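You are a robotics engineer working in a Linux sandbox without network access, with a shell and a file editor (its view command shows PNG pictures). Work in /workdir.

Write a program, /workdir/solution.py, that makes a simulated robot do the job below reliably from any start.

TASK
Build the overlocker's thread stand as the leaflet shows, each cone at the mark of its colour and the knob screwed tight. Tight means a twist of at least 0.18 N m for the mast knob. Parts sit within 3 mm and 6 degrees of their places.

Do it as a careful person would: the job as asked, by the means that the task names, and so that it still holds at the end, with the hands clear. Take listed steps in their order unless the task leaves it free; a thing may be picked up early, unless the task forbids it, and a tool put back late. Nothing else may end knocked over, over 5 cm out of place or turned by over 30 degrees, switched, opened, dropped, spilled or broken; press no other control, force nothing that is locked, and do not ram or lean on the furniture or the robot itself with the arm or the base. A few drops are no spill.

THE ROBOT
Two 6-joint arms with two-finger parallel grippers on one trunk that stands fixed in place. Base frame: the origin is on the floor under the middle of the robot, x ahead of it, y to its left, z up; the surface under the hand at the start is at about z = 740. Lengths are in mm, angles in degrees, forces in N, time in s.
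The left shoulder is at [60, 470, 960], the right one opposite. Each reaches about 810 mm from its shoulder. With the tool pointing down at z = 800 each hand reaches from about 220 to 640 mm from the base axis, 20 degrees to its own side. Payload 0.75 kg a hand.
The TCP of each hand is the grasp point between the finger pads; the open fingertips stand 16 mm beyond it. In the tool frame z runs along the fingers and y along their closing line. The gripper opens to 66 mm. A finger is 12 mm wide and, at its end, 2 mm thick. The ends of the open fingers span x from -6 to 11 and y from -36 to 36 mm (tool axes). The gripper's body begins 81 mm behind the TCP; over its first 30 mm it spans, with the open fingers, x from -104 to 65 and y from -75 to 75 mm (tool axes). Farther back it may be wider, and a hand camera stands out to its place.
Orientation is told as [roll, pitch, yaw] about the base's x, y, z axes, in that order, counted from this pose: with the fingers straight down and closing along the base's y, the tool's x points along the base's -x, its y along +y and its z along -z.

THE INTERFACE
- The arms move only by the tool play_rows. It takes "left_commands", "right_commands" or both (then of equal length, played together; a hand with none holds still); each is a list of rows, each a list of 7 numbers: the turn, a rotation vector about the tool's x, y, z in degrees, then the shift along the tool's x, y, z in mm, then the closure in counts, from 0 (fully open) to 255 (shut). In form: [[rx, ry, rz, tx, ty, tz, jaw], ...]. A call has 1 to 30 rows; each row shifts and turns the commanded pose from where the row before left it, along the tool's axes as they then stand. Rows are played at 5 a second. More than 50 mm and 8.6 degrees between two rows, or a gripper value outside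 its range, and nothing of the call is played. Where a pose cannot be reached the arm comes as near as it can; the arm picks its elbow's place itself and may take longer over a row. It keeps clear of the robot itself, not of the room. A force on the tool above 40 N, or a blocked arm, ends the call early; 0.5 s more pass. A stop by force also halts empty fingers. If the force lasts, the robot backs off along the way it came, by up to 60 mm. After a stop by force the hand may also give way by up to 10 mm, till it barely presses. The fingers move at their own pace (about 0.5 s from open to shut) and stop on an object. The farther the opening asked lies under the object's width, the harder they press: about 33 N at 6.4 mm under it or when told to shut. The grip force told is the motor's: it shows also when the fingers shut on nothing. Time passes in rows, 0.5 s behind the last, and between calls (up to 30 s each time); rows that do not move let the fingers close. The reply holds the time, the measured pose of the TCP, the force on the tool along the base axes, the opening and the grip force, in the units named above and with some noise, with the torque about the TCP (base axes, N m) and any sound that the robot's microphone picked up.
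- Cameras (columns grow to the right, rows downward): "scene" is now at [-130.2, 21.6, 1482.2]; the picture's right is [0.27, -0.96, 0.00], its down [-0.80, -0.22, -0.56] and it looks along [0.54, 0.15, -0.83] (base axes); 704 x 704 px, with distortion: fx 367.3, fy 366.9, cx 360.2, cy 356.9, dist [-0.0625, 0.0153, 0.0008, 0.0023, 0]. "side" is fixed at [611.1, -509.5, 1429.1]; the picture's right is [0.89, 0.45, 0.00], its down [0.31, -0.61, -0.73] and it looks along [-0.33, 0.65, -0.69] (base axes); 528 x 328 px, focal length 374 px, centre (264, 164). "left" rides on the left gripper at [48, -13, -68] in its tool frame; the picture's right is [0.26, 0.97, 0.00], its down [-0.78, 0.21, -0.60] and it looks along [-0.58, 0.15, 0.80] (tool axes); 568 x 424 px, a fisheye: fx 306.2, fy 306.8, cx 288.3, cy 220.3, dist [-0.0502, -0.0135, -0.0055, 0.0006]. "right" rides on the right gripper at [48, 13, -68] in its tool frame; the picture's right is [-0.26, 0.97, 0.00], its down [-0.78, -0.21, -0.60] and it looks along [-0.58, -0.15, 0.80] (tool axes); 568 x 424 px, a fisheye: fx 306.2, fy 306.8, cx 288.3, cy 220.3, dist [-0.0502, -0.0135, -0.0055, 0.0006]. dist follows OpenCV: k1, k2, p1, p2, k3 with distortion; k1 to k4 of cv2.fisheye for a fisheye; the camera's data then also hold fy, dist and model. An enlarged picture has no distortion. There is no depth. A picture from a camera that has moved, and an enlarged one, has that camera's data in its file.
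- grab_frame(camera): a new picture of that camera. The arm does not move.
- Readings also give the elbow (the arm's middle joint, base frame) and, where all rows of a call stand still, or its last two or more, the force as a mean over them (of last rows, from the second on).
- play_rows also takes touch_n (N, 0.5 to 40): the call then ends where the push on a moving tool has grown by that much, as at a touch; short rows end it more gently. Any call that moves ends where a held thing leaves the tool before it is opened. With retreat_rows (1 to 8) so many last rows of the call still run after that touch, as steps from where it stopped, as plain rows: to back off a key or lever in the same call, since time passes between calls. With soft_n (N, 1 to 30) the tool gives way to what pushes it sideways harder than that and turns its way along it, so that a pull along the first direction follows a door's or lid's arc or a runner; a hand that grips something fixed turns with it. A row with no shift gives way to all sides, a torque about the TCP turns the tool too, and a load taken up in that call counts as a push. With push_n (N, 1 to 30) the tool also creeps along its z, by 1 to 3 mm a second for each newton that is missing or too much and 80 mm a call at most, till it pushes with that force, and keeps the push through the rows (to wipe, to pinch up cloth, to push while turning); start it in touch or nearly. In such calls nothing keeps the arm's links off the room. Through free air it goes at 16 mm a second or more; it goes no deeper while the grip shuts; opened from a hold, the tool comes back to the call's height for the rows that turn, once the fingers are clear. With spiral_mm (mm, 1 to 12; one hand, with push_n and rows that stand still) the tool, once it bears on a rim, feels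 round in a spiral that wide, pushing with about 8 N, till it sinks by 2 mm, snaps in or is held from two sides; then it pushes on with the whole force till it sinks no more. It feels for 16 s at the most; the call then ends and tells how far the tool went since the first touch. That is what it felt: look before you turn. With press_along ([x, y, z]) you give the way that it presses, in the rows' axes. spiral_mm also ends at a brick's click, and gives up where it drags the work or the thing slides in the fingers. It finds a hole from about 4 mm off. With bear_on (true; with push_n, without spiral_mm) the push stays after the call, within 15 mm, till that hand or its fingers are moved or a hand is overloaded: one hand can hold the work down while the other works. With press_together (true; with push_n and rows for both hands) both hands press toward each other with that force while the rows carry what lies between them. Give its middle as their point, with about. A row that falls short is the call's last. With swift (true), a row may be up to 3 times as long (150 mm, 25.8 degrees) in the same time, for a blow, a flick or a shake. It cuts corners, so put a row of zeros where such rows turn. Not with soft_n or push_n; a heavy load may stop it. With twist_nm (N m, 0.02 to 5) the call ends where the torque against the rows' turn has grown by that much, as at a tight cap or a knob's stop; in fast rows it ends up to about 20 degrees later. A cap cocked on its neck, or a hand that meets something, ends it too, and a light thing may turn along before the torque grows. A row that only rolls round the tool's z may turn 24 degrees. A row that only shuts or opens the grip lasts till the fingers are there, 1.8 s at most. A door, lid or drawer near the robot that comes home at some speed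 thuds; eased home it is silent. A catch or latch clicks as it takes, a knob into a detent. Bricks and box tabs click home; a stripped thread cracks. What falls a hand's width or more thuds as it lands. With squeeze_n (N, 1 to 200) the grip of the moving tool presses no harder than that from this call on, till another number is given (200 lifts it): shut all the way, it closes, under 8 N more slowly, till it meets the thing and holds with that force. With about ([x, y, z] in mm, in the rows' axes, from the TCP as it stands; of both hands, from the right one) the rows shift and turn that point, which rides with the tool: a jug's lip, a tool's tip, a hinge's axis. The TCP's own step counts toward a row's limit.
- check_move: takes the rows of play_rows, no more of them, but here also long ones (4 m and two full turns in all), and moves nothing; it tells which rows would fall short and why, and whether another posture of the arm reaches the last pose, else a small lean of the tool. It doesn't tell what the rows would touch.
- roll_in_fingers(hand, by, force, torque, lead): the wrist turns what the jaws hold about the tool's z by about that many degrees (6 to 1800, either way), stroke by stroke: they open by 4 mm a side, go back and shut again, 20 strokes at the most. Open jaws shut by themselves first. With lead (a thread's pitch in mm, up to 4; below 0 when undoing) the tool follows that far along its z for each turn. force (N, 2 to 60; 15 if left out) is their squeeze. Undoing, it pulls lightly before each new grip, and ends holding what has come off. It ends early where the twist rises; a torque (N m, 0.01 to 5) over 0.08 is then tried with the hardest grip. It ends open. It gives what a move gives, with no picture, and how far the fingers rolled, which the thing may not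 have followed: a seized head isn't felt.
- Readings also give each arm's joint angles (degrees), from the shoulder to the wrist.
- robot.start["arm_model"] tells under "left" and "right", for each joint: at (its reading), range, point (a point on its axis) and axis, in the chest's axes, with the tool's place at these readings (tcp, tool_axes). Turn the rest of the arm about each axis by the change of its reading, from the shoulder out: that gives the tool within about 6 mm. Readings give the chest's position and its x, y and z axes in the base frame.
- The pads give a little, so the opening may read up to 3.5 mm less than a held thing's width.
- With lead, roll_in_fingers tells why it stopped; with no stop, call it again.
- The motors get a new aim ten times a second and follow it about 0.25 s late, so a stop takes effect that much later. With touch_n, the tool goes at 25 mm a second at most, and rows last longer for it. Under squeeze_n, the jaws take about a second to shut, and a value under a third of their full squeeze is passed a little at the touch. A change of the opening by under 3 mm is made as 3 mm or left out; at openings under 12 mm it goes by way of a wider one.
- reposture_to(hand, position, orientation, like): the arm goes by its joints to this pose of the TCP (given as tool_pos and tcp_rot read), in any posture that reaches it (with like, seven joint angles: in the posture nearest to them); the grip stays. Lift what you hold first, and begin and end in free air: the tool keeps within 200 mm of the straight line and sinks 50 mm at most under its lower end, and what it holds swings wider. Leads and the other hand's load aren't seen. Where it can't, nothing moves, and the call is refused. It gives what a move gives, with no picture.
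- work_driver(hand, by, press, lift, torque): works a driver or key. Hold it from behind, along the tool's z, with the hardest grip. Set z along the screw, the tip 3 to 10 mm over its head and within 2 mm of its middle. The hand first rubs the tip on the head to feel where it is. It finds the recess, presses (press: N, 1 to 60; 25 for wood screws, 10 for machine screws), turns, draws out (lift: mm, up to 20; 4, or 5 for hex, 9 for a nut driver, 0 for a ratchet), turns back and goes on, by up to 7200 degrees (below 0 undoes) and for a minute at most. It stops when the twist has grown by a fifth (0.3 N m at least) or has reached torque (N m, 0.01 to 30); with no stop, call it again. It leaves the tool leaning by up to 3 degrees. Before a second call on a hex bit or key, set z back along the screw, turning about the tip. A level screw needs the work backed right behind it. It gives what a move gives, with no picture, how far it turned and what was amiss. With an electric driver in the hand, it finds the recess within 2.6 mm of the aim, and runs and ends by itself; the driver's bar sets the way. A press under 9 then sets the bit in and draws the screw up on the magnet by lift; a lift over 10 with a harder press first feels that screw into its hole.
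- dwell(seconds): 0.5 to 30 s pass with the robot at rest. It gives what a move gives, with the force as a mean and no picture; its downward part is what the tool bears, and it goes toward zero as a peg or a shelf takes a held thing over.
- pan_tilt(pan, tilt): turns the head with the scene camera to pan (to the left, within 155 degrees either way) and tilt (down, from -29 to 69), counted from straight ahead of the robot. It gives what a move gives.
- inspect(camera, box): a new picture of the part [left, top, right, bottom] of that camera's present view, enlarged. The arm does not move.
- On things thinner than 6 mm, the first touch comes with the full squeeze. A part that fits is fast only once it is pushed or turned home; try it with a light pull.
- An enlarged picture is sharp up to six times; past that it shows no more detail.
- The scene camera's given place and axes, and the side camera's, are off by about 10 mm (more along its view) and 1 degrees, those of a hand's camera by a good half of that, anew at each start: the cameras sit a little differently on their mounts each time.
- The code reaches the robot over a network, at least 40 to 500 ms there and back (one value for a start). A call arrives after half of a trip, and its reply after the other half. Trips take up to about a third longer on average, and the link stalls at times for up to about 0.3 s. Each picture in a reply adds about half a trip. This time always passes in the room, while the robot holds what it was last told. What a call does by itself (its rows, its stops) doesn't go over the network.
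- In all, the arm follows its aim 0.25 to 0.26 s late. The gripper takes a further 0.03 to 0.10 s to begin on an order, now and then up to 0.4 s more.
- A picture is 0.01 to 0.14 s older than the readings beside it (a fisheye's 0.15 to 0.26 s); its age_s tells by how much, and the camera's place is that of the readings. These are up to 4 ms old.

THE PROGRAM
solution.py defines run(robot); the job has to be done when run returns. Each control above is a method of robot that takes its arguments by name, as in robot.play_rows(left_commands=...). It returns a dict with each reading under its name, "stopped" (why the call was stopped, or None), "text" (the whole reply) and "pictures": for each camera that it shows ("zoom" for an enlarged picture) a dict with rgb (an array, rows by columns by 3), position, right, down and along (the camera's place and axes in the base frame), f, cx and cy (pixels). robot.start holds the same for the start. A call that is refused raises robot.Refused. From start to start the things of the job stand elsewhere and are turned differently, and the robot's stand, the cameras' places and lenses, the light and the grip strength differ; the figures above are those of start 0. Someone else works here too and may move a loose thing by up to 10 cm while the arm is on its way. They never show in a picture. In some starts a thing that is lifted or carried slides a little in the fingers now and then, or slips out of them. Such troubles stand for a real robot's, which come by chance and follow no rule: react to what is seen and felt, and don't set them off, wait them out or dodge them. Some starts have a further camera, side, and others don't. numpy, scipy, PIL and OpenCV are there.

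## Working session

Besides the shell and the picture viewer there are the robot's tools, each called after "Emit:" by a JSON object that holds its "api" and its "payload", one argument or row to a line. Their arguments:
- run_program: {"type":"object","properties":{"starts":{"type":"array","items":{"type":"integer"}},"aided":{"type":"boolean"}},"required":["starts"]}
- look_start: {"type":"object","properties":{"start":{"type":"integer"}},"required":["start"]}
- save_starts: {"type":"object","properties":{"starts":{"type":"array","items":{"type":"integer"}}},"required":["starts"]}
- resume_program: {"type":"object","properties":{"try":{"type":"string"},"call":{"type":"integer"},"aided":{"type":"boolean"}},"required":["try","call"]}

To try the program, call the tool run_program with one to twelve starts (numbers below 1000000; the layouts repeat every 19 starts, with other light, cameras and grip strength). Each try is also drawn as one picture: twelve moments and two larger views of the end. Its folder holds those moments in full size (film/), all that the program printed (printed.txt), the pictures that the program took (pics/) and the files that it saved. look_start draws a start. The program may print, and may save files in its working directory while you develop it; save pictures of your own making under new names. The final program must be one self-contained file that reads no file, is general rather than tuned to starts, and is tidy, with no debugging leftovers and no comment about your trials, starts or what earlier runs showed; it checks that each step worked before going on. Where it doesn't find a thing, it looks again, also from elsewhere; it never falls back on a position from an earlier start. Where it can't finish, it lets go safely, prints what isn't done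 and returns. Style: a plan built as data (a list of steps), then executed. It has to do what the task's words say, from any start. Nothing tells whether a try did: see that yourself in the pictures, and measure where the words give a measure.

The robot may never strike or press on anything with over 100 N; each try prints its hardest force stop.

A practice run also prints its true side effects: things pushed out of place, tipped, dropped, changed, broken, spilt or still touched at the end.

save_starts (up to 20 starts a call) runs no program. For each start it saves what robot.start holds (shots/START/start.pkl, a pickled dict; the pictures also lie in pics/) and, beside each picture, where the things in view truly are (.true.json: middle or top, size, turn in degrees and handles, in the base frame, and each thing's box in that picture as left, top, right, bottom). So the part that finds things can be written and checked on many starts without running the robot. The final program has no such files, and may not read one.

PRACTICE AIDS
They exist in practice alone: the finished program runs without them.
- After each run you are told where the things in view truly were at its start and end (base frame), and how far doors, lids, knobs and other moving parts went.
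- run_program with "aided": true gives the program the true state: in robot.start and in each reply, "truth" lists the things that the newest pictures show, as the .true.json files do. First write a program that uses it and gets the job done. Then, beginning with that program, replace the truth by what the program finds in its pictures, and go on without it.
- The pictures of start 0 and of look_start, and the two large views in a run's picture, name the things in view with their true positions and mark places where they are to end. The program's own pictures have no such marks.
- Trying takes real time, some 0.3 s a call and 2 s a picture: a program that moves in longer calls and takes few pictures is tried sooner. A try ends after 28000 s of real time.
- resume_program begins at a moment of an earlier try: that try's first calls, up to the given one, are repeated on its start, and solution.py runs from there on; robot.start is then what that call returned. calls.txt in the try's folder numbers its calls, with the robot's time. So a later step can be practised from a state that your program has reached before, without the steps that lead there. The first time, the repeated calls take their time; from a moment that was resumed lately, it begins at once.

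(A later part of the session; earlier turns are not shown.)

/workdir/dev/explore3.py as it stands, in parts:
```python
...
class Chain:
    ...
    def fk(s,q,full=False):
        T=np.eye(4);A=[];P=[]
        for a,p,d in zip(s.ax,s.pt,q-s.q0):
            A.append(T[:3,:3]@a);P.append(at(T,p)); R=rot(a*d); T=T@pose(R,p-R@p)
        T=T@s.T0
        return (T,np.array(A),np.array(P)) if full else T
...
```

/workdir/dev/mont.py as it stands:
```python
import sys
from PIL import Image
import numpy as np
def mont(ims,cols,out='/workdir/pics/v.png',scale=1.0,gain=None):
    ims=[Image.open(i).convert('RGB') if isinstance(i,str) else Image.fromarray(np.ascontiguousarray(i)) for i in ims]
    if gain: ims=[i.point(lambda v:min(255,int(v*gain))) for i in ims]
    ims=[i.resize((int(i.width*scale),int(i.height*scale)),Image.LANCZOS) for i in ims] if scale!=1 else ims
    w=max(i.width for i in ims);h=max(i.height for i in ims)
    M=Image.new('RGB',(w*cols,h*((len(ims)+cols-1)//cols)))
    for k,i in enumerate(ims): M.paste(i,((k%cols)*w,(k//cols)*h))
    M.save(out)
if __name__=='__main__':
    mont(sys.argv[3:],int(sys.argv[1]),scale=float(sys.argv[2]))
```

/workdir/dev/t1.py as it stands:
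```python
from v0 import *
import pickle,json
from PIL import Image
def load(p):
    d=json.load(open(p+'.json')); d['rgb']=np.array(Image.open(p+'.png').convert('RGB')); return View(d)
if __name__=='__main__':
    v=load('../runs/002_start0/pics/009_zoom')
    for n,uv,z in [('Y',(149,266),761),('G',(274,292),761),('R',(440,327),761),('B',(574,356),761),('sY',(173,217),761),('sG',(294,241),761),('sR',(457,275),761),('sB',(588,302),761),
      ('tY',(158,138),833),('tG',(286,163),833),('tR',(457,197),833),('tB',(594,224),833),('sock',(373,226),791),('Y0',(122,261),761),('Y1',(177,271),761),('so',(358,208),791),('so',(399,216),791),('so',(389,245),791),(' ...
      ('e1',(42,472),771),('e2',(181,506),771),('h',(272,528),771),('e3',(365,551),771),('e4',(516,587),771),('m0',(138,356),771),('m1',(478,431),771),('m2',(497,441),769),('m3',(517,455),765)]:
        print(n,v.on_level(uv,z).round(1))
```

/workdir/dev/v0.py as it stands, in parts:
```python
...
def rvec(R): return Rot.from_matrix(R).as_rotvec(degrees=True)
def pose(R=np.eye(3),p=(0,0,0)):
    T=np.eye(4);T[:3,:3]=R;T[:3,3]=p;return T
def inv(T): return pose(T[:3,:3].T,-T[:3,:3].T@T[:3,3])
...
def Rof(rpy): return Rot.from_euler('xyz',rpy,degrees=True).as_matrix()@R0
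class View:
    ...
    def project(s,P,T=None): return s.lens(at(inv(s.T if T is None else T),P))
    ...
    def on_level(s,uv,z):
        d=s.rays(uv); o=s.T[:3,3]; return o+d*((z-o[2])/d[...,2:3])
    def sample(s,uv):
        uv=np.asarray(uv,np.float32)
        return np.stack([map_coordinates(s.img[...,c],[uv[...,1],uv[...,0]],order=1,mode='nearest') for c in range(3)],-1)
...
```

Emit:
{"api": "run_program", "payload": {
  "starts": [9,6,10],
  "aided": true
}}

```text
start 9: the program ran to its end; ended at 145 s after 92 calls; force stops 0; side effects: none; picture: runs/004_start9/film.png
truly, at the start (base frame, mm): foam pad middle [392.0, -13.0, 753.0], turned -67.0 degrees; centring insert middle [386.0, -223.0, 769.0], turned -84.0 degrees; yellow overlock cone middle [542.0, 395.0, 801.0], turned -90.0 degrees; foam pad middle [507.0, -155.0, 753.0], turned 100.0 degrees; centring insert middle [492.0, -254.0, 765.0], turned 104.0 degrees; green overlock cone middle [510.0, 637.0, 763.0], turned -8.0 degrees; foam pad middle [475.0, -80.0, 753.0], turned -90.0 degrees; centring insert middle [317.0, -60.0, 769.0], turned -90.0 degrees; red overlock cone middle [591.0, 498.0, 801.0], turned 19.0 degrees; foam pad middle [580.0, -249.0, 750.0], turned -12.0 degrees; centring insert middle [376.0, -154.0, 769.0], turned -170.0 degrees; blue overlock cone middle [443.0, 462.0, 801.0], turned 104.0 degrees; square mast middle [402.0, 154.0, 765.0], turned 177.0 degrees; thread guide bar middle [330.0, 155.0, 765.0], turned -90.0 degrees; mast knob middle [395.0, 332.0, 759.0], turned 139.0 degrees; thread stand board middle [442.0, 155.0, 749.0], turned -90.0 degrees
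truly, at the end (base frame, mm): foam pad middle [392.0, -13.0, 753.0], turned -67.0 degrees; centring insert middle [386.0, -223.0, 769.0], turned -84.0 degrees; yellow overlock cone middle [542.0, 395.0, 801.0], turned -90.0 degrees; foam pad middle [507.0, -155.0, 753.0], turned 100.0 degrees; centring insert middle [492.0, -254.0, 765.0], turned 104.0 degrees; green overlock cone middle [510.0, 637.0, 763.0], turned -8.0 degrees; foam pad middle [475.0, -80.0, 753.0], turned -90.0 degrees; centring insert middle [317.0, -60.0, 769.0], turned -90.0 degrees; red overlock cone middle [591.0, 498.0, 801.0], turned 19.0 degrees; foam pad middle [580.0, -249.0, 750.0], turned -12.0 degrees; centring insert middle [376.0, -154.0, 769.0], turned -170.0 degrees; blue overlock cone middle [443.0, 462.0, 801.0], turned 104.0 degrees; square mast middle [402.0, 154.0, 765.0], turned 177.0 degrees; thread guide bar middle [330.0, 155.0, 765.0], turned -90.0 degrees; mast knob middle [395.0, 332.0, 759.0], turned 139.0 degrees
d fall short': 'row 1 (row 1: the arm is stretched; short by 497.0 mm and 0.0 degrees; no clear posture reaches the last pose from here)', 'truth': [{'name': 'foam pad', 'centre': [392.0, -13.0, 753.0], 'size': [54.0, 54.0, 9.0], 'yaw': -67.0, 'tilt': 0, 'foot_top_z': [749.0, 758.0]}, {'name': 'centring insert', 'centre': [386.0, -223.0, 769.0], 'size': [43.0, 43.0, 40.0], 'yaw': -84.0, 'tilt': 0, 'foot_top_z': [749.0, 789.0]}, {'name': 'yellow overlock cone', 'centre': [542.0, 395.0, 801.0], 'size': [57.0, 57.0, 105.0], 'yaw': -90.0, 'tilt': 0, 'foot_top_z': [749.0, 854.0]}, {'name': 'foam pad', 'centre': [507.0, -155.0, 753.0], 'size': [54.0, 54.0, 9.0], 'yaw': 100.0, 'tilt': 0, 'foot_top_z': [749.0, 758.0]}, {'name': 'centring insert', 'centre': [492.0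, -254.0, 765.0], 'size': [43.0, 43.0, 40.0], 'yaw': 104.0, 'tilt': 15, 'foot_top_z': [739.0, 791.0]}, {'name': 'green overlock cone', 'centre': [510.0, 637.0, 763.0], 'size': [57.0, 57.0, 105.0], 'yaw': -8.0, 'tilt': 96, 'foot_top_z': [723.0, 804.0]}, {'name': 'foam pad', 'centre': [475.0, -80.0, 753.0], 'size': [54.0, 54.0, 9.0], 'yaw': -90.0, 'tilt': 0, 'foot_top_z': [749.0, 758.0]}, {'name': 'centring insert', 'centre': [317.0, -60.0, 769.0], 'size': [43.0, 43.0, 40.0], 'yaw': -90.0, 'tilt': 0, 'foot_top_z': [749.0, 789.0]}, {'name': 'red overlock cone', 'centre': [591.0, 498.0, 801.0], 'size': [57.0, 57.0, 105.0], 'yaw': 19.0, 'tilt': 0, 'foot_top_z': [749.0, 854.0]}, {'name': 'foam pad', 'centre': [580.0, -249.0, 750.0], 'size': [54.0, 54.0, 9.0], 'yaw': -12.0, 'tilt': 13, 'foot_top_z': [739.0, 762.0]}, {'name': 'centring insert', 'centre': [376.0, -154.0, 769.0], 'size': [43.0, 43.0, 40.0], 'yaw': -170.0, 'tilt': 0, 'foot_top_z': [749.0, 789.0]}, {'name': 'blue overlock cone', 'centre': [443.0, 462.0, 801.0], 'size': [57.0, 57.0, 105.0], 'yaw': 104.0, 'tilt': 0, 'foot_top_z': [749.0, 854.0]}, {'name': 'square mast', 'centre': [402.0, 154.0, 765.0], 'size': [12.0, 12.0, 213.0], 'yaw': 177.0, 'tilt': 90, 'foot_top_z': [759.0, 771.0]}, {'name': 'thread guide bar', 'centre': [330.0, 155.0, 765.0], 'size': [270.0, 20.0, 12.0], 'yaw': -90.0, 'tilt': 0, 'foot_top_z': [759.0, 771.0]}, {'name': 'mast knob', 'centre': [395.0, 332.0, 759.0], 'size': [30.0, 30.0, 20.0], 'yaw': 139.0, 'tilt': 0, 'foot_top_z': [749.0, 769.0]}, {'name': 'thread stand board', 'centre': [442.0, 155.0, 749.0], 'size': [780.0, 320.0, 19.0], 'yaw': -90.0, 'tilt': 0, 'foot_top_z': [740.0, 759.0]}], 'pictures': {}}
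real 145.633553981781

start 6: the program ran to its end; ended at 121 s after 92 calls; force stops 0; side effects: none; picture: runs/004_start6/film.png
truly, at the start (base frame, mm): foam pad middle [462.0, 70.0, 753.0], turned -90.0 degrees; centring insert middle [304.0, 141.0, 769.0], turned 14.0 degrees; yellow overlock cone middle [442.0, 545.0, 801.0], turned -90.0 degrees; foam pad middle [510.0, -22.0, 751.0], turned -136.0 degrees; centring insert middle [306.0, 40.0, 769.0], turned 177.0 degrees; green overlock cone middle [400.0, 684.0, 801.0], turned 148.0 degrees; foam pad middle [375.0, 70.0, 753.0], turned -90.0 degrees; centring insert middle [303.0, -64.0, 769.0], turned 56.0 degrees; red overlock cone middle [593.0, 655.0, 764.0], turned 108.0 degrees; foam pad middle [409.0, -28.0, 753.0], turned -157.0 degrees; centring insert middle [217.0, 5.0, 769.0], turned -90.0 degrees; blue overlock cone middle [367.0, 591.0, 801.0], turned 79.0 degrees; square mast middle [302.0, 304.0, 765.0], turned 177.0 degrees; thread guide bar middle [230.0, 305.0, 765.0], turned -90.0 degrees; mast knob middle [279.0, 476.0, 759.0], turned 51.0 degrees; thread stand base middle [407.0, 305.0, 791.0], turned -90.0 degrees
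truly, at the end (base frame, mm): foam pad middle [462.0, 70.0, 753.0], turned -90.0 degrees; centring insert middle [304.0, 141.0, 769.0], turned 14.0 degrees; yellow overlock cone middle [442.0, 545.0, 801.0], turned -90.0 degrees; foam pad middle [510.0, -22.0, 751.0], turned -136.0 degrees; centring insert middle [306.0, 40.0, 769.0], turned 177.0 degrees; green overlock cone middle [400.0, 684.0, 801.0], turned 148.0 degrees; foam pad middle [375.0, 70.0, 753.0], turned -90.0 degrees; centring insert middle [303.0, -64.0, 769.0], turned 56.0 degrees; red overlock cone middle [593.0, 655.0, 764.0], turned 108.0 degrees; foam pad middle [409.0, -28.0, 753.0], turned -157.0 degrees; centring insert middle [217.0, 5.0, 769.0], turned -90.0 degrees; blue overlock cone middle [367.0, 591.0, 801.0], turned 79.0 degrees; square mast middle [302.0, 304.0, 765.0], turned 177.0 degrees; thread guide bar middle [230.0, 305.0, 765.0], turned -90.0 degrees; mast knob middle [279.0, 476.0, 759.0], turned 51.0 degrees; ribbon reel middle [567.0, -410.0, 749.0], turned -75.0 degrees
ft hand would fall short': 'row 1 (row 1: the arm is stretched; short by 356.0 mm and 0.0 degrees; no clear posture reaches the last pose from here)', 'truth': [{'name': 'foam pad', 'centre': [462.0, 70.0, 753.0], 'size': [54.0, 54.0, 9.0], 'yaw': -90.0, 'tilt': 0, 'foot_top_z': [749.0, 758.0]}, {'name': 'centring insert', 'centre': [304.0, 141.0, 769.0], 'size': [43.0, 43.0, 40.0], 'yaw': 14.0, 'tilt': 0, 'foot_top_z': [749.0, 789.0]}, {'name': 'yellow overlock cone', 'centre': [442.0, 545.0, 801.0], 'size': [57.0, 57.0, 105.0], 'yaw': -90.0, 'tilt': 0, 'foot_top_z': [749.0, 854.0]}, {'name': 'foam pad', 'centre': [510.0, -22.0, 751.0], 'size': [54.0, 54.0, 9.0], 'yaw': -136.0, 'tilt': 16, 'foot_top_z':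 [737.0, 766.0]}, {'name': 'centring insert', 'centre': [306.0, 40.0, 769.0], 'size': [43.0, 43.0, 40.0], 'yaw': 177.0, 'tilt': 0, 'foot_top_z': [749.0, 789.0]}, {'name': 'green overlock cone', 'centre': [400.0, 684.0, 801.0], 'size': [57.0, 57.0, 105.0], 'yaw': 148.0, 'tilt': 0, 'foot_top_z': [749.0, 854.0]}, {'name': 'foam pad', 'centre': [375.0, 70.0, 753.0], 'size': [54.0, 54.0, 9.0], 'yaw': -90.0, 'tilt': 0, 'foot_top_z': [749.0, 758.0]}, {'name': 'centring insert', 'centre': [303.0, -64.0, 769.0], 'size': [43.0, 43.0, 40.0], 'yaw': 56.0, 'tilt': 0, 'foot_top_z': [749.0, 789.0]}, {'name': 'red overlock cone', 'centre': [593.0, 655.0, 764.0], 'size': [57.0, 57.0, 105.0], 'yaw': 108.0, 'tilt': 96, 'foot_top_z': [718.0, 810.0]}, {'name': 'foam pad', 'centre': [409.0, -28.0, 753.0], 'size': [54.0, 54.0, 9.0], 'yaw': -157.0, 'tilt': 0, 'foot_top_z': [749.0, 758.0]}, {'name': 'centring insert', 'centre': [217.0, 5.0, 769.0], 'size': [43.0, 43.0, 40.0], 'yaw': -90.0, 'tilt': 0, 'foot_top_z': [749.0, 789.0]}, {'name': 'blue overlock cone', 'centre': [367.0, 591.0, 801.0], 'size': [57.0, 57.0, 105.0], 'yaw': 79.0, 'tilt': 0, 'foot_top_z': [749.0, 854.0]}, {'name': 'square mast', 'centre': [302.0, 304.0, 765.0], 'size': [12.0, 12.0, 213.0], 'yaw': 177.0, 'tilt': 90, 'foot_top_z': [759.0, 771.0]}, {'name': 'thread guide bar', 'centre': [230.0, 305.0, 765.0], 'size': [270.0, 20.0, 12.0], 'yaw': -90.0, 'tilt': 0, 'foot_top_z': [759.0, 771.0]}, {'name': 'mast knob', 'centre': [279.0, 476.0, 759.0], 'size': [30.0, 30.0, 20.0], 'yaw': 51.0, 'tilt': 0, 'foot_top_z': [749.0, 769.0]}, {'name': 'thread stand base', 'centre': [407.0, 305.0, 791.0], 'size': [324.0, 94.0, 84.0], 'yaw': -90.0, 'tilt': 0, 'foot_top_z': [749.0, 833.0]}], 'pictures': {}}
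real 133.56633520126343

start 10: the program ran to its end; ended at 130 s after 92 calls; force stops 0; side effects: none; picture: runs/004_start10/film.png
truly, at the start (base frame, mm): foam pad middle [505.0, -193.0, 753.0], turned 80.0 degrees; centring insert middle [285.0, -263.0, 769.0], turned -35.0 degrees; yellow overlock cone middle [479.0, 334.0, 801.0], turned 1.0 degrees; foam pad middle [505.0, -271.0, 753.0], turned 86.0 degrees; centring insert middle [292.0, -195.0, 769.0], turned -90.0 degrees; green overlock cone middle [392.0, 452.0, 801.0], turned -150.0 degrees; foam pad middle [387.0, -125.0, 753.0], turned 175.0 degrees; centring insert middle [252.0, -90.0, 769.0], turned -90.0 degrees; red overlock cone middle [588.0, 466.0, 764.0], turned -29.0 degrees; foam pad middle [407.0, -206.0, 753.0], turned 20.0 degrees; centring insert middle [217.0, -195.0, 769.0], turned -90.0 degrees; blue overlock cone middle [357.0, 365.0, 801.0], turned 87.0 degrees; square mast middle [302.0, 104.0, 765.0], turned 176.0 degrees; thread guide bar middle [230.0, 105.0, 765.0], turned -90.0 degrees; mast knob middle [302.0, 246.0, 759.0], turned 179.0 degrees; thread stand board middle [342.0, 105.0, 749.0], turned -90.0 degrees
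truly, at the end (base frame, mm): foam pad middle [505.0, -193.0, 753.0], turned 80.0 degrees; centring insert middle [285.0, -263.0, 769.0], turned -35.0 degrees; yellow overlock cone middle [479.0, 334.0, 801.0], turned 1.0 degrees; foam pad middle [505.0, -271.0, 753.0], turned 86.0 degrees; centring insert middle [292.0, -195.0, 769.0], turned -90.0 degrees; green overlock cone middle [392.0, 452.0, 801.0], turned -150.0 degrees; foam pad middle [387.0, -125.0, 753.0], turned 175.0 degrees; centring insert middle [252.0, -90.0, 769.0], turned -90.0 degrees; red overlock cone middle [588.0, 466.0, 764.0], turned -29.0 degrees; foam pad middle [407.0, -206.0, 753.0], turned 20.0 degrees; centring insert middle [217.0, -195.0, 769.0], turned -90.0 degrees; blue overlock cone middle [357.0, 365.0, 801.0], turned 87.0 degrees; square mast middle [302.0, 104.0, 765.0], turned 176.0 degrees; thread guide bar middle [230.0, 105.0, 765.0], turned -90.0 degrees; mast knob middle [302.0, 246.0, 759.0], turned 179.0 degrees
d fall short': 'row 1 (row 1: the arm is stretched; short by 546.0 mm and 0.0 degrees; no clear posture reaches the last pose from here)', 'truth': [{'name': 'foam pad', 'centre': [505.0, -193.0, 753.0], 'size': [54.0, 54.0, 9.0], 'yaw': 80.0, 'tilt': 18, 'foot_top_z': [738.0, 767.0]}, {'name': 'centring insert', 'centre': [285.0, -263.0, 769.0], 'size': [43.0, 43.0, 40.0], 'yaw': -35.0, 'tilt': 0, 'foot_top_z': [749.0, 789.0]}, {'name': 'yellow overlock cone', 'centre': [479.0, 334.0, 801.0], 'size': [57.0, 57.0, 105.0], 'yaw': 1.0, 'tilt': 0, 'foot_top_z': [749.0, 854.0]}, {'name': 'foam pad', 'centre': [505.0, -271.0, 753.0], 'size': [54.0, 54.0, 9.0], 'yaw': 86.0, 'tilt': 18, 'foot_top_z': [739.0, 766.0]}, {'name': 'centring insert', 'centre': [292.0, -195.0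, 769.0], 'size': [43.0, 43.0, 40.0], 'yaw': -90.0, 'tilt': 0, 'foot_top_z': [749.0, 789.0]}, {'name': 'green overlock cone', 'centre': [392.0, 452.0, 801.0], 'size': [57.0, 57.0, 105.0], 'yaw': -150.0, 'tilt': 0, 'foot_top_z': [749.0, 854.0]}, {'name': 'foam pad', 'centre': [387.0, -125.0, 753.0], 'size': [54.0, 54.0, 9.0], 'yaw': 175.0, 'tilt': 0, 'foot_top_z': [749.0, 758.0]}, {'name': 'centring insert', 'centre': [252.0, -90.0, 769.0], 'size': [43.0, 43.0, 40.0], 'yaw': -90.0, 'tilt': 0, 'foot_top_z': [749.0, 789.0]}, {'name': 'red overlock cone', 'centre': [588.0, 466.0, 764.0], 'size': [57.0, 57.0, 105.0], 'yaw': -29.0, 'tilt': 96, 'foot_top_z': [728.0, 800.0]}, {'name': 'foam pad', 'centre': [407.0, -206.0, 753.0], 'size': [54.0, 54.0, 9.0], 'yaw': 20.0, 'tilt': 0, 'foot_top_z': [749.0, 758.0]}, {'name': 'centring insert', 'centre': [217.0, -195.0, 769.0], 'size': [43.0, 43.0, 40.0], 'yaw': -90.0, 'tilt': 0, 'foot_top_z': [749.0, 789.0]}, {'name': 'blue overlock cone', 'centre': [357.0, 365.0, 801.0], 'size': [57.0, 57.0, 105.0], 'yaw': 87.0, 'tilt': 0, 'foot_top_z': [749.0, 854.0]}, {'name': 'square mast', 'centre': [302.0, 104.0, 765.0], 'size': [12.0, 12.0, 213.0], 'yaw': 176.0, 'tilt': 90, 'foot_top_z': [759.0, 771.0]}, {'name': 'thread guide bar', 'centre': [230.0, 105.0, 765.0], 'size': [270.0, 20.0, 12.0], 'yaw': -90.0, 'tilt': 0, 'foot_top_z': [759.0, 771.0]}, {'name': 'mast knob', 'centre': [302.0, 246.0, 759.0], 'size': [30.0, 30.0, 20.0], 'yaw': 179.0, 'tilt': 0, 'foot_top_z': [749.0, 769.0]}, {'name': 'thread stand board', 'centre': [342.0, 105.0, 749.0], 'size': [780.0, 320.0, 19.0], 'yaw': -90.0, 'tilt': 0, 'foot_top_z': [740.0, 759.0]}], 'pictures': {}}
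real 141.18191862106323
```

```bash
cd /workdir; ls runs; tail -n 1 runs/00[4-6]*/printed.txt
```

```text
002_start0
003_start0
004_start10
004_start6
004_start9
==> runs/004_start10/printed.txt <==
real 141.18191862106323

==> runs/004_start6/printed.txt <==
real 133.56633520126343

==> runs/004_start9/printed.txt <==
real 145.633553981781
```

```bash
cd /workdir/dev; cat > fr.py <<'EOF'
import pickle,numpy as np
np.set_printoptions(linewidth=200,suppress=True,precision=2)
from explore3 import *
for st in (9,6,10):
    s,log,fr=pickle.load(open(f'../runs/004_start{st}/log.pkl','rb'))
    ch=Chain(s['arm_model']['left'])
    E=np.array([q-qm for q,qm,*_ in fr]); Tq=[]
    for q,qm,F,M,t in fr:
        T,A,P=ch.fk(qm,True); Tq.append(np.cross(A,T[:3,3]-P)@np.array(F)/1000+A@np.array(M))
    Tq=np.array(Tq)
    print(st,'stiff Nm/deg',[np.polyfit(E[:,j],Tq[:,j],1).round(2) for j in range(6)],[np.std(Tq[:,j]-np.polyval(np.polyfit(E[:,j],Tq[:,j],1),E[:,j])).round(2) for j in range(6)])
    print(' max',E[:22].max(0),E[22:].max(0),'\n min',E[:22].min(0),E[22:].min(0))
    if st==9:
        for i in range(22): print(fr[i][0]-fr[0][0],fr[i][1]-fr[0][1],E[i])
EOF
python3 fr.py; grep -o "^.\{0,300\}" ../runs/004_start9/printed.txt | head -2
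```

```text
9 stiff Nm/deg [array([0.02, 0.06]), array([-0.89,  3.77]), array([-0.25, -1.5 ]), array([-0.01, -0.04]), array([-0.77,  8.9 ]), array([-0.  ,  0.02])] [np.float64(0.3), np.float64(2.13), np.float64(2.52), np.float64(0.15), np.float64(1.42), np.float64(0.06)]
 max [ 0.34  5.48 -7.77 -2.12 11.25  3.41] [ 3.04  3.51 -7.77 -7.62 12.78  8.86] 
 min [ -0.08   2.33 -10.74  -2.82   9.77   2.42] [  2.24   1.33 -10.27  -8.71  11.57   7.02]
[0. 0. 0. 0. 0. 0.] [0. 0. 0. 0. 0. 0.] [ 0.13  5.23 -9.42 -2.53 10.53  2.74]
[ 0.25  0.5   0.35  0.4  -0.4   0.4 ] [ 0.22  0.81 -0.02  0.19 -0.12  0.16] [ 0.16  4.92 -9.05 -2.31 10.26  2.99]
[ 0.5  1.   0.7  0.8 -0.8  0.8] [ 0.45  1.51 -0.18  0.77 -0.24  0.18] [ 0.17  4.72 -8.54 -2.5   9.97  3.36]
[ 0.75  1.5   1.05  1.2  -1.2   1.2 ] [ 0.7   2.36 -0.3   1.11 -0.55  0.8 ] [ 0.17  4.37 -8.07 -2.44  9.88  3.14]
[ 1.   2.   1.4  1.6 -1.6  1.6] [ 1.06  2.94 -0.2   1.38 -0.88  0.94] [ 0.07  4.28 -7.82 -2.31  9.82  3.41]
[ 1.   2.   1.4  1.6 -1.6  1.6] [ 1.07  2.97 -0.25  1.38 -0.86  0.95] [ 0.05  4.25 -7.77 -2.31  9.8   3.39]
[ 0.75  1.5   1.05  1.2  -1.2   1.2 ] [ 0.92  3.02 -0.32  1.38 -0.84  0.9 ] [-0.04  3.71 -8.05 -2.71 10.17  3.04]
[ 0.5  1.   0.7  0.8 -0.8  0.8] [ 0.71  3.01 -0.35  1.01 -0.43  0.85] [-0.08  3.22 -8.37 -2.74 10.17  2.69]
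[ 0.25  0.5   0.35  0.4  -0.4   0.4 ] [ 0.39  2.97 -0.45  0.66 -0.    0.28] [-0.01  2.76 -8.62 -2.78 10.14  2.86]
[0. 0. 0. 0. 0. 0.] [ 0.12  2.89 -0.46  0.28  0.27 -0.23] [ 0.    2.33 -8.96 -2.81 10.26  2.98]
[-0.25 -0.5  -0.35 -0.4   0.4  -0.4 ] [-0.15  2.34 -0.51 -0.19  0.43 -0.34] [ 0.03  2.39 -9.26 -2.73 10.5   2.69]
[-0.5 -1.  -0.7 -0.8  0.8 -0.8] [-0.4   1.63 -0.65 -0.79  0.66 -0.48] [ 0.02  2.6  -9.47 -2.53 10.68  2.42]
[-0.75 -1.5  -1.05 -1.2   1.2  -1.2 ] [-0.73  0.86 -0.65 -1.03  0.78 -1.13] [ 0.1   2.87 -9.82 -2.7  10.96  2.67]
[-1.  -2.  -1.4 -1.6  1.6 -1.6] [-1.    0.03 -0.76 -1.3   0.94 -1.31] [  0.12   3.19 -10.06  -2.82  11.19   2.45]
[-1.25 -2.5  -1.75 -2.    2.   -2.  ] [-1.45 -0.7  -0.79 -1.78  1.47 -1.99] [  0.33   3.43 -10.38  -2.75  11.06   2.74]
[-1.25 -2.5  -1.75 -2.    2.   -2.  ] [-1.46 -0.76 -0.75 -1.78  1.39 -2.  ] [  0.34   3.49 -10.42  -2.74  11.14   2.75]
[ 0.  0. -0. -0.  0. -0.] [-0.1  -0.25 -0.01 -0.15 -0.5  -0.48] [ 0.23  5.48 -9.41 -2.38 11.04  3.22]
[ 0.75  1.5   1.05  1.2  -1.2   1.2 ] [ 0.76  2.08 -0.18  0.8  -0.44  0.67] [ 0.11  4.65 -8.19 -2.12  9.78  3.27]
[ 0.75  1.5   1.05  1.2  -1.2   1.2 ] [ 0.78  2.12 -0.22  0.79 -0.43  0.69] [ 0.1   4.61 -8.15 -2.12  9.77  3.25]
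[-1.25 -2.5  -1.75 -2.    2.   -2.  ] [-1.33 -0.68 -0.43 -1.77  1.29 -1.87] [  0.21   3.41 -10.74  -2.76  11.25   2.62]
[-1.25 -2.5  -1.75 -2.    2.   -2.  ] [-1.34 -0.71 -0.56 -1.78  1.35 -1.88] [  0.21   3.44 -10.61  -2.75  11.18   2.62]
[-0.25 -0.5  -0.35 -0.4   0.4  -0.4 ] [-0.27 -0.73 -0.52 -0.54  0.54 -0.67] [ 0.15  5.45 -9.25 -2.38 10.39  3.01]
6 stiff Nm/deg [array([-0.09,  0.03]), array([-2.16, -0.29]), array([-3.55,  0.11]), array([-0.32, -0.02]), array([ 0.2 , -0.12]), array([-0.06, -0.02])] [np.float64(0.28), np.float64(0.67), np.float64(1.01), np.float64(0.16), np.float64(0.44), np.float64(0.06)]
 max [0.19 0.57 0.53 0.4  0.18 0.12] [0.28 0.8  0.4  0.27 0.38 0.54] 
 min [-0.18 -1.76 -0.47 -0.29 -0.32 -0.43] [-0.16 -1.03 -0.7  -0.8  -0.4  -0.64]
10 stiff Nm/deg [array([-0.74,  0.14]), array([-2.37,  0.34]), array([-3.42, -0.12]), array([-0.84, -0.28]), array([-0.66, -0.05]), array([-0.11, -0.01])] [np.float64(0.28), np.float64(0.92), np.float64(1.57), np.float64(0.22), np.float64(0.81), np.float64(0.05)]
 max [ 0.24  0.87  0.65 -0.07  0.45  0.34] [0.23 1.21 0.29 0.21 0.36 0.4 ] 
 min [-0.11 -1.83 -0.75 -0.78 -0.55 -0.43] [-0.28 -0.99 -0.77 -0.79 -0.31 -0.59]
{'stopped': None, 'text': 'every row is in reach', 'every row is in reach': '', 'truth': [{'name': 'foam pad', 'centre': [392.0, -13.0, 753.0], 'size': [54.0, 54.0, 9.0], 'yaw': -67.0, 'tilt': 0, 'foot_top_z': [749.0, 758.0]}, {'name': 'centring insert', 'centre': [386.0, -223.0, 769.0], 'size': [43
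{'stopped': None, 'text': 'left hand would fall short: row 1 (row 1: the arm is stretched; short by 497.0 mm and 0.0 degrees; no clear posture reaches the last pose from here)', 'left hand would fall short': 'row 1 (row 1: the arm is stretched; short by 497.0 mm and 0.0 degrees; no clear posture rea
```

```bash
cd /workdir/dev; cat > fr.py <<'EOF'
import pickle,numpy as np
np.set_printoptions(linewidth=200,suppress=True,precision=2,formatter={'float':lambda x:'%5.2f'%x})
from explore3 import *
for st in (10,):
    s,log,fr=pickle.load(open(f'../runs/004_start{st}/log.pkl','rb'))
    ch=Chain(s['arm_model']['left'])
    E=np.array([q-qm for q,qm,*_ in fr]); Tq=[]
    for q,qm,F,M,t in fr:
        T,A,P=ch.fk(qm,True); Tq.append(np.cross(A,T[:3,3]-P)@np.array(F)/1000+A@np.array(M))
    for i in range(22): print('%5.2f'%(fr[i][0]-fr[0][0])[0],fr[i][1]-fr[0][1],E[i],Tq[i],round(fr[i][4]-fr[i-1][4],1))
    for i in range(22,44): print('%5.2f'%(fr[i][0]-fr[22][0])[0],E[i],Tq[i])
EOF
python3 fr.py
```

```text
 0.00 [ 0.00  0.00  0.00  0.00  0.00  0.00] [ 0.13  0.65 -0.13 -0.10 -0.20 -0.18] [-0.32  1.00  3.93 -0.25  2.95 -0.05] -59.2
 0.25 [ 0.18  0.32  0.21  0.49 -0.71  0.03] [ 0.20  0.82  0.01 -0.20  0.11  0.20] [ 0.20 -1.71 -0.21 -0.07  0.63 -0.07] 1.3
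 0.50 [ 0.43  1.03  0.23  0.77 -0.80  0.59] [ 0.20  0.61  0.34 -0.07 -0.20  0.03] [-0.13 -2.27 -1.43 -0.11  0.10 -0.01] 1.2
 0.75 [ 0.66  1.32  0.62  1.36 -1.17  0.73] [ 0.21  0.82  0.30 -0.27 -0.23  0.29] [-0.10 -2.29 -1.72 -0.11 -0.14 -0.05] 1.3
 1.00 [ 1.00  1.97  0.78  1.72 -1.48  1.34] [ 0.13  0.68  0.49 -0.23 -0.32  0.08] [-0.17 -2.52 -1.94 -0.13 -0.19 -0.04] 1.3
 1.00 [ 0.99  2.03  0.77  1.76 -1.45  1.32] [ 0.13  0.62  0.50 -0.27 -0.36  0.10] [-0.22 -2.30 -1.52 -0.18  0.01 -0.06] 1.3
 0.75 [ 0.94  2.06  0.77  1.46 -1.35  1.16] [-0.06  0.09  0.15 -0.37 -0.05 -0.14] [ 0.03  1.27  3.31 -0.07  1.90 -0.00] 1.3
 0.50 [ 0.65  1.98  0.70  1.08 -0.93  0.50] [-0.02 -0.33 -0.13 -0.39 -0.07  0.12] [ 0.02  1.09  1.79  0.06  1.07  0.04] 1.3
 0.25 [ 0.42  2.03  0.56  0.84 -0.86  0.44] [-0.04 -0.88 -0.34 -0.55  0.26 -0.21] [ 0.35  2.17  1.73  0.22  0.31  0.04] 1.3
 0.00 [ 0.15  2.01 -0.15  0.56  0.08 -0.12] [-0.03 -1.36  0.02 -0.66 -0.28 -0.05] [ 0.10  3.01  1.71  0.14  0.08  0.05] 1.3
-0.25 [-0.01  1.61 -0.19  0.07  0.16 -0.14] [-0.11 -1.47 -0.29 -0.58  0.04 -0.43] [ 0.26  1.33 -2.37  0.22 -2.34  0.04] 1.3
-0.50 [-0.36  1.47 -0.57 -0.13  0.53 -0.92] [-0.02 -1.83 -0.27 -0.78  0.07 -0.05] [ 0.36  4.16  2.52  0.22 -0.09  0.05] 1.3
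-0.75 [-0.62  0.68 -0.68 -0.72  0.78 -1.51] [-0.00 -1.54 -0.50 -0.58  0.22  0.14] [ 0.35  3.10  0.62  0.28 -1.16  0.06] 1.3
-1.00 [-0.96  0.21 -0.82 -0.92  1.14 -1.70] [ 0.08 -1.57 -0.71 -0.78  0.26 -0.08] [-0.03  3.84  2.34  0.12 -0.09  0.05] 1.3
-1.25 [-1.09 -0.30 -1.13 -1.46  1.40 -2.18] [-0.04 -1.55 -0.75 -0.65  0.40  0.00] [ 0.03  3.57  1.61  0.14 -0.49  0.03] 1.3
-1.25 [-1.08 -0.34 -1.20 -1.49  1.41 -2.07] [-0.04 -1.52 -0.68 -0.61  0.39 -0.11] [ 0.90  3.09  0.66  0.46 -1.11  0.05] 1.3
 0.00 [-0.12 -0.23 -0.15  0.27 -0.36 -0.30] [ 0.24  0.87  0.02 -0.37  0.16  0.12] [-0.15 -2.56 -2.25 -0.17 -0.43 -0.09] 1.6
 0.75 [ 0.71  1.60  0.39  1.34 -0.99  0.69] [ 0.17  0.55  0.53 -0.24 -0.41  0.34] [ 0.06 -1.98 -0.66 -0.05  0.56 -0.05] 1.2
 0.75 [ 0.74  1.71  0.27  1.28 -0.86  0.74] [ 0.14  0.44  0.65 -0.19 -0.55  0.29] [-0.11 -2.00 -0.61 -0.12  0.61 -0.05] 1.4
-1.25 [-1.04 -0.39 -1.18 -1.62  1.38 -1.79] [-0.08 -1.47 -0.70 -0.48  0.42 -0.38] [ 0.68  4.11  2.57  0.42 -0.02  0.05] 1.5
-1.25 [-1.05 -0.43 -1.20 -1.66  1.35 -1.79] [-0.07 -1.43 -0.68 -0.45  0.45 -0.39] [ 0.43  3.82  2.01  0.32 -0.33  0.05] 1.3
-0.25 [-0.19 -0.38 -1.04 -0.31  0.35 -0.40] [ 0.06  0.52  0.56 -0.19 -0.16 -0.18] [-0.07 -1.18  0.16 -0.20  0.58 -0.04] 1.2
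 0.00 [ 0.16 -0.20  0.23 -0.61 -0.31  0.40] [ 0.51  0.09 -2.75 -0.25 -1.66 -0.08]
 0.25 [-0.03  0.33 -0.09 -0.15  0.12 -0.30] [ 0.13 -0.24 -1.36 -0.09 -0.77 -0.00]
 0.50 [ 0.14  0.80  0.12 -0.32 -0.01 -0.04] [-0.01 -0.90 -0.13 -0.12  0.16 -0.07]
 0.75 [ 0.23  1.21  0.05 -0.42 -0.05  0.18] [-0.08 -2.53 -2.59 -0.43 -0.40 -0.09]
 1.00 [ 0.07  1.04  0.29 -0.10 -0.28  0.10] [-0.25 -2.31 -2.64 -0.46 -0.48 -0.09]
 1.00 [ 0.06  1.06  0.14 -0.23 -0.06  0.07] [-0.16 -2.09 -2.46 -0.42 -0.47 -0.06]
 0.75 [ 0.18  0.52 -0.23 -0.79  0.36  0.10] [ 0.44  0.06  0.14  0.14 -0.19  0.00]
 0.50 [ 0.10  0.01 -0.51 -0.67 -0.02  0.00] [-0.56  2.27  3.74  0.31  1.29  0.07]
 0.25 [ 0.06 -0.47 -0.59 -0.35  0.15 -0.12] [-0.31  3.03  3.12  0.31  0.58  0.05]
 0.00 [ 0.07 -0.76 -0.64 -0.41  0.29 -0.14] [ 0.18  3.16  2.11  0.35 -0.13  0.02]
-0.25 [-0.09 -0.89 -0.64 -0.39  0.17 -0.42] [ 0.02  3.28  2.85  0.44  0.26  0.07]
-0.50 [ 0.00 -0.88 -0.40 -0.65 -0.10  0.15] [ 0.37  2.50  1.24  0.38 -0.17  0.09]
-0.75 [-0.01 -0.99 -0.24 -0.70 -0.27  0.10] [ 0.22  3.43  2.29  0.36 -0.13  0.00]
-1.00 [-0.14 -0.92 -0.53 -0.30  0.14 -0.25] [ 0.40  3.31  2.14  0.52 -0.23  0.08]
-1.25 [ 0.03 -0.91 -0.49 -0.74 -0.05  0.12] [ 0.30  3.12  2.03  0.39 -0.15  0.02]
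-1.25 [-0.03 -0.92 -0.40 -0.60 -0.10 -0.10] [ 0.25  2.54  1.64  0.35 -0.12  0.06]
 0.00 [ 0.09  1.13 -0.03 -0.01  0.06 -0.25] [ 0.48 -2.44 -2.61 -0.26 -0.49 -0.10]
 0.75 [ 0.21  1.10  0.18 -0.25 -0.18  0.31] [ 0.20 -2.30 -2.39 -0.28 -0.36 -0.08]
 0.75 [ 0.13  1.02  0.14 -0.28 -0.02  0.06] [ 0.30 -2.13 -2.00 -0.19 -0.23 -0.05]
-1.25 [-0.28 -0.79 -0.77 -0.50  0.12 -0.44] [ 0.21  3.50  2.60  0.57 -0.01  0.14]
-1.25 [-0.25 -0.80 -0.60 -0.56 -0.03 -0.33] [ 0.08  3.15  2.13  0.41 -0.11  0.07]
-0.25 [-0.02  0.98  0.15  0.21 -0.24 -0.59] [-0.44 -2.09 -2.34 -0.51 -0.34 -0.08]
```

```bash
cd /workdir/dev; cat > t2.py <<'EOF'
import pickle,numpy as np
np.set_printoptions(linewidth=200,suppress=True,precision=3)
from explore3 import *
for h in('left','right'):
    X=[];D=[]
    for st in range(19):
        s=pickle.load(open(f'../shots/{st}/start.pkl','rb'))
        Tr=pose(Rof(s[h+'_tcp_rot']),s[h+'_tool_pos']); Tc=View(s['pictures'][h]).T; x=inv(Tr)@Tc
        ch=Chain(s['arm_model'][h]); x2=inv(ch.T0)@Tc
        X.append(np.r_[rvec(x[:3,:3]),x[:3,3]]); D.append(np.r_[rvec(x2[:3,:3]),x2[:3,3]])
    print(h,np.mean(X,0),np.std(X,0),'\n',np.mean(D,0),np.std(D,0))
print([ (round(s['pictures']['left']['f']),round(s['pictures']['scene']['f']),s['pictures']['left']['rgb'].shape) for s in [pickle.load(open(f'../shots/{st}/start.pkl','rb')) for st in range(0,19,3)]])
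from mont import mont
s,log,fr=pickle.load(open(f'../runs/004_start6/log.pkl','rb'))
mont([log[i][2]['rgb'] for i in (1,6,15,16,17,19)],3)
EOF
python3 t2.py
```

```text
left [-31.154 -23.959  72.429  47.433 -12.555 -67.735] [0.046 0.048 0.048 0.476 0.316 0.128] 
 [-31.161 -23.975  72.444  47.385 -12.615 -67.746] [0.048 0.051 0.039 0.432 0.334 0.142]
right [-25.682 -33.374 100.803  47.391  12.75  -67.002] [0.062 0.061 0.051 0.421 0.473 0.175] 
 [-25.683 -33.362 100.805  47.453  12.701 -67.002] [0.048 0.048 0.037 0.414 0.442 0.17 ]
[(306, 367, (424, 568, 3)), (306, 358, (424, 568, 3)), (306, 376, (424, 568, 3)), (306, 352, (424, 568, 3)), (306, 401, (424, 568, 3)), (306, 294, (424, 568, 3)), (306, 300, (424, 568, 3))]
```

View /workdir/pics/v.png

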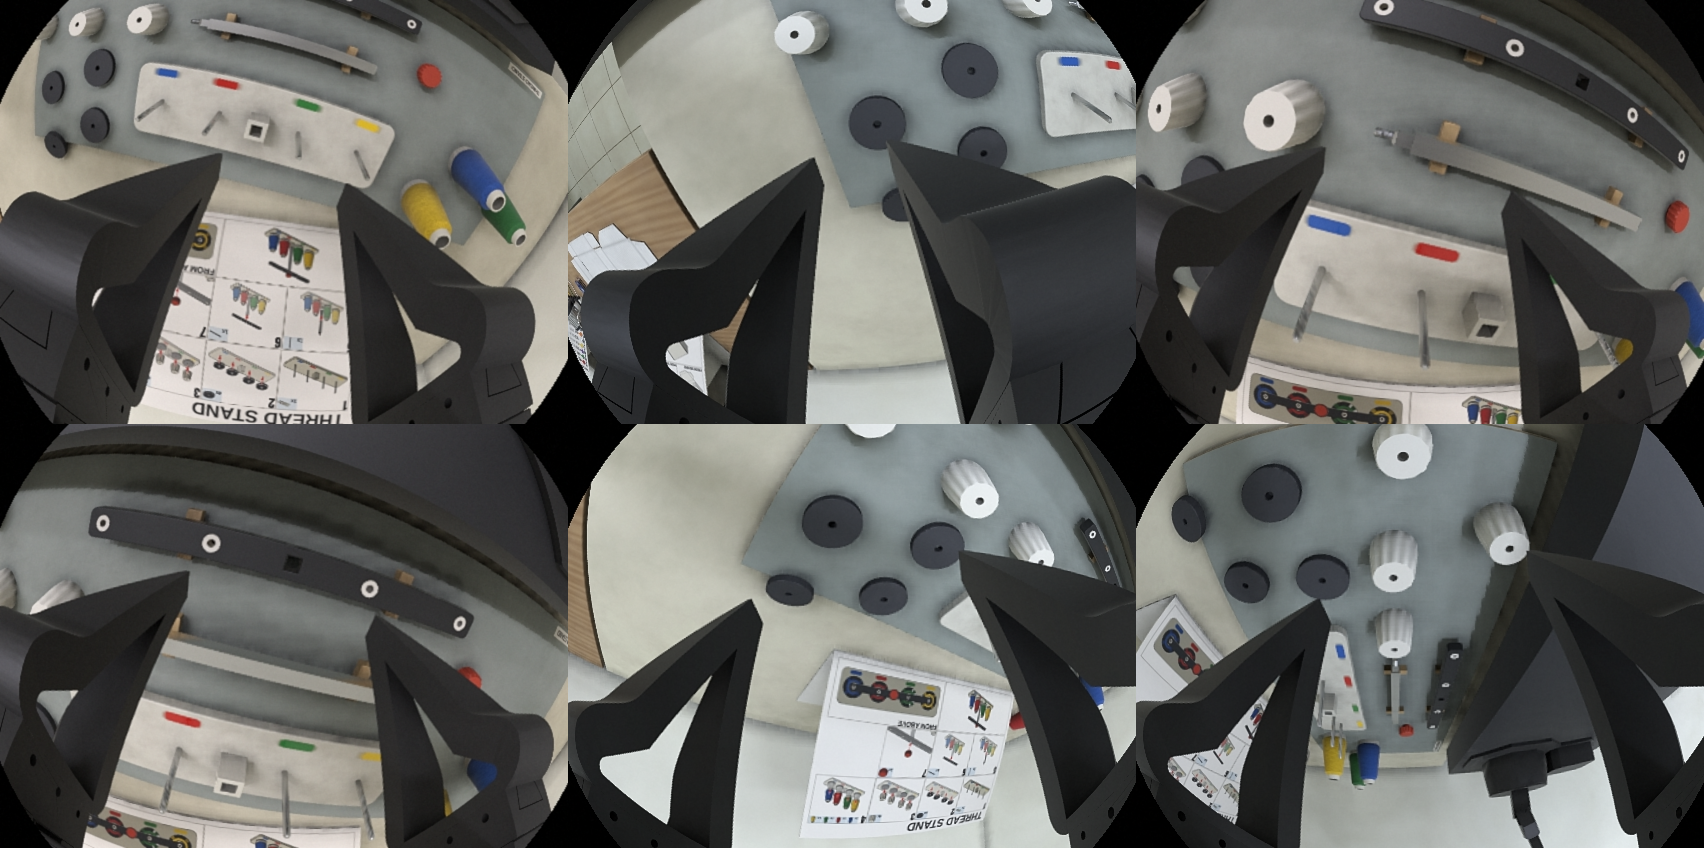

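```bash
cd /workdir/dev; cat > t3.py <<'EOF'
from t1 import *
from mont import mont
np.set_printoptions(linewidth=200,suppress=True,precision=1)
v=load('../shots/0/pics/000_scene')
print(v.on_level([(420,419),(600,462),(220,378),(5,552),(125,345)],833))
for st in (3,13,9):
    v=load(f'../shots/{st}/pics/000_scene')
    # ortho view of the table
    xs=np.arange(950,0,-2.);ys=np.arange(1100,-500,-2.)
    P=np.stack(list(np.meshgrid(xs,ys,indexing='ij'))+[np.full((len(xs),len(ys)),740.)],-1)
    im=np.clip(v.sample(v.project(P))*1.3,0,255).astype(np.uint8).copy()
    for x in range(100,950,100): cv2.line(im,(0,(950-x)//2),(800,(950-x)//2),(255,0,255) ,1); cv2.putText(im,str(x),(0,(950-x)//2),0,.4,(255,255,0))
    for y in range(-400,1100,100): cv2.line(im,((1100-y)//2,0),((1100-y)//2,500),(255,0,255),1); cv2.putText(im,str(y),((1100-y)//2,12),0,.4,(255,255,0))
    globals().setdefault('O',[]).append(im)
O.append(cv2.resize(load('../shots/3/pics/000_side').rgb,None,fx=1.45,fy=1.45))
mont(O,2)
EOF
python3 t3.py
```

```text
[[ 185.8  -10.   833. ]
 [ 188.3 -344.3  833. ]
 [ 164.2  405.5  833. ]
 [-236.8  599.   833. ]
 [ 182.5  657.5  833. ]]
```

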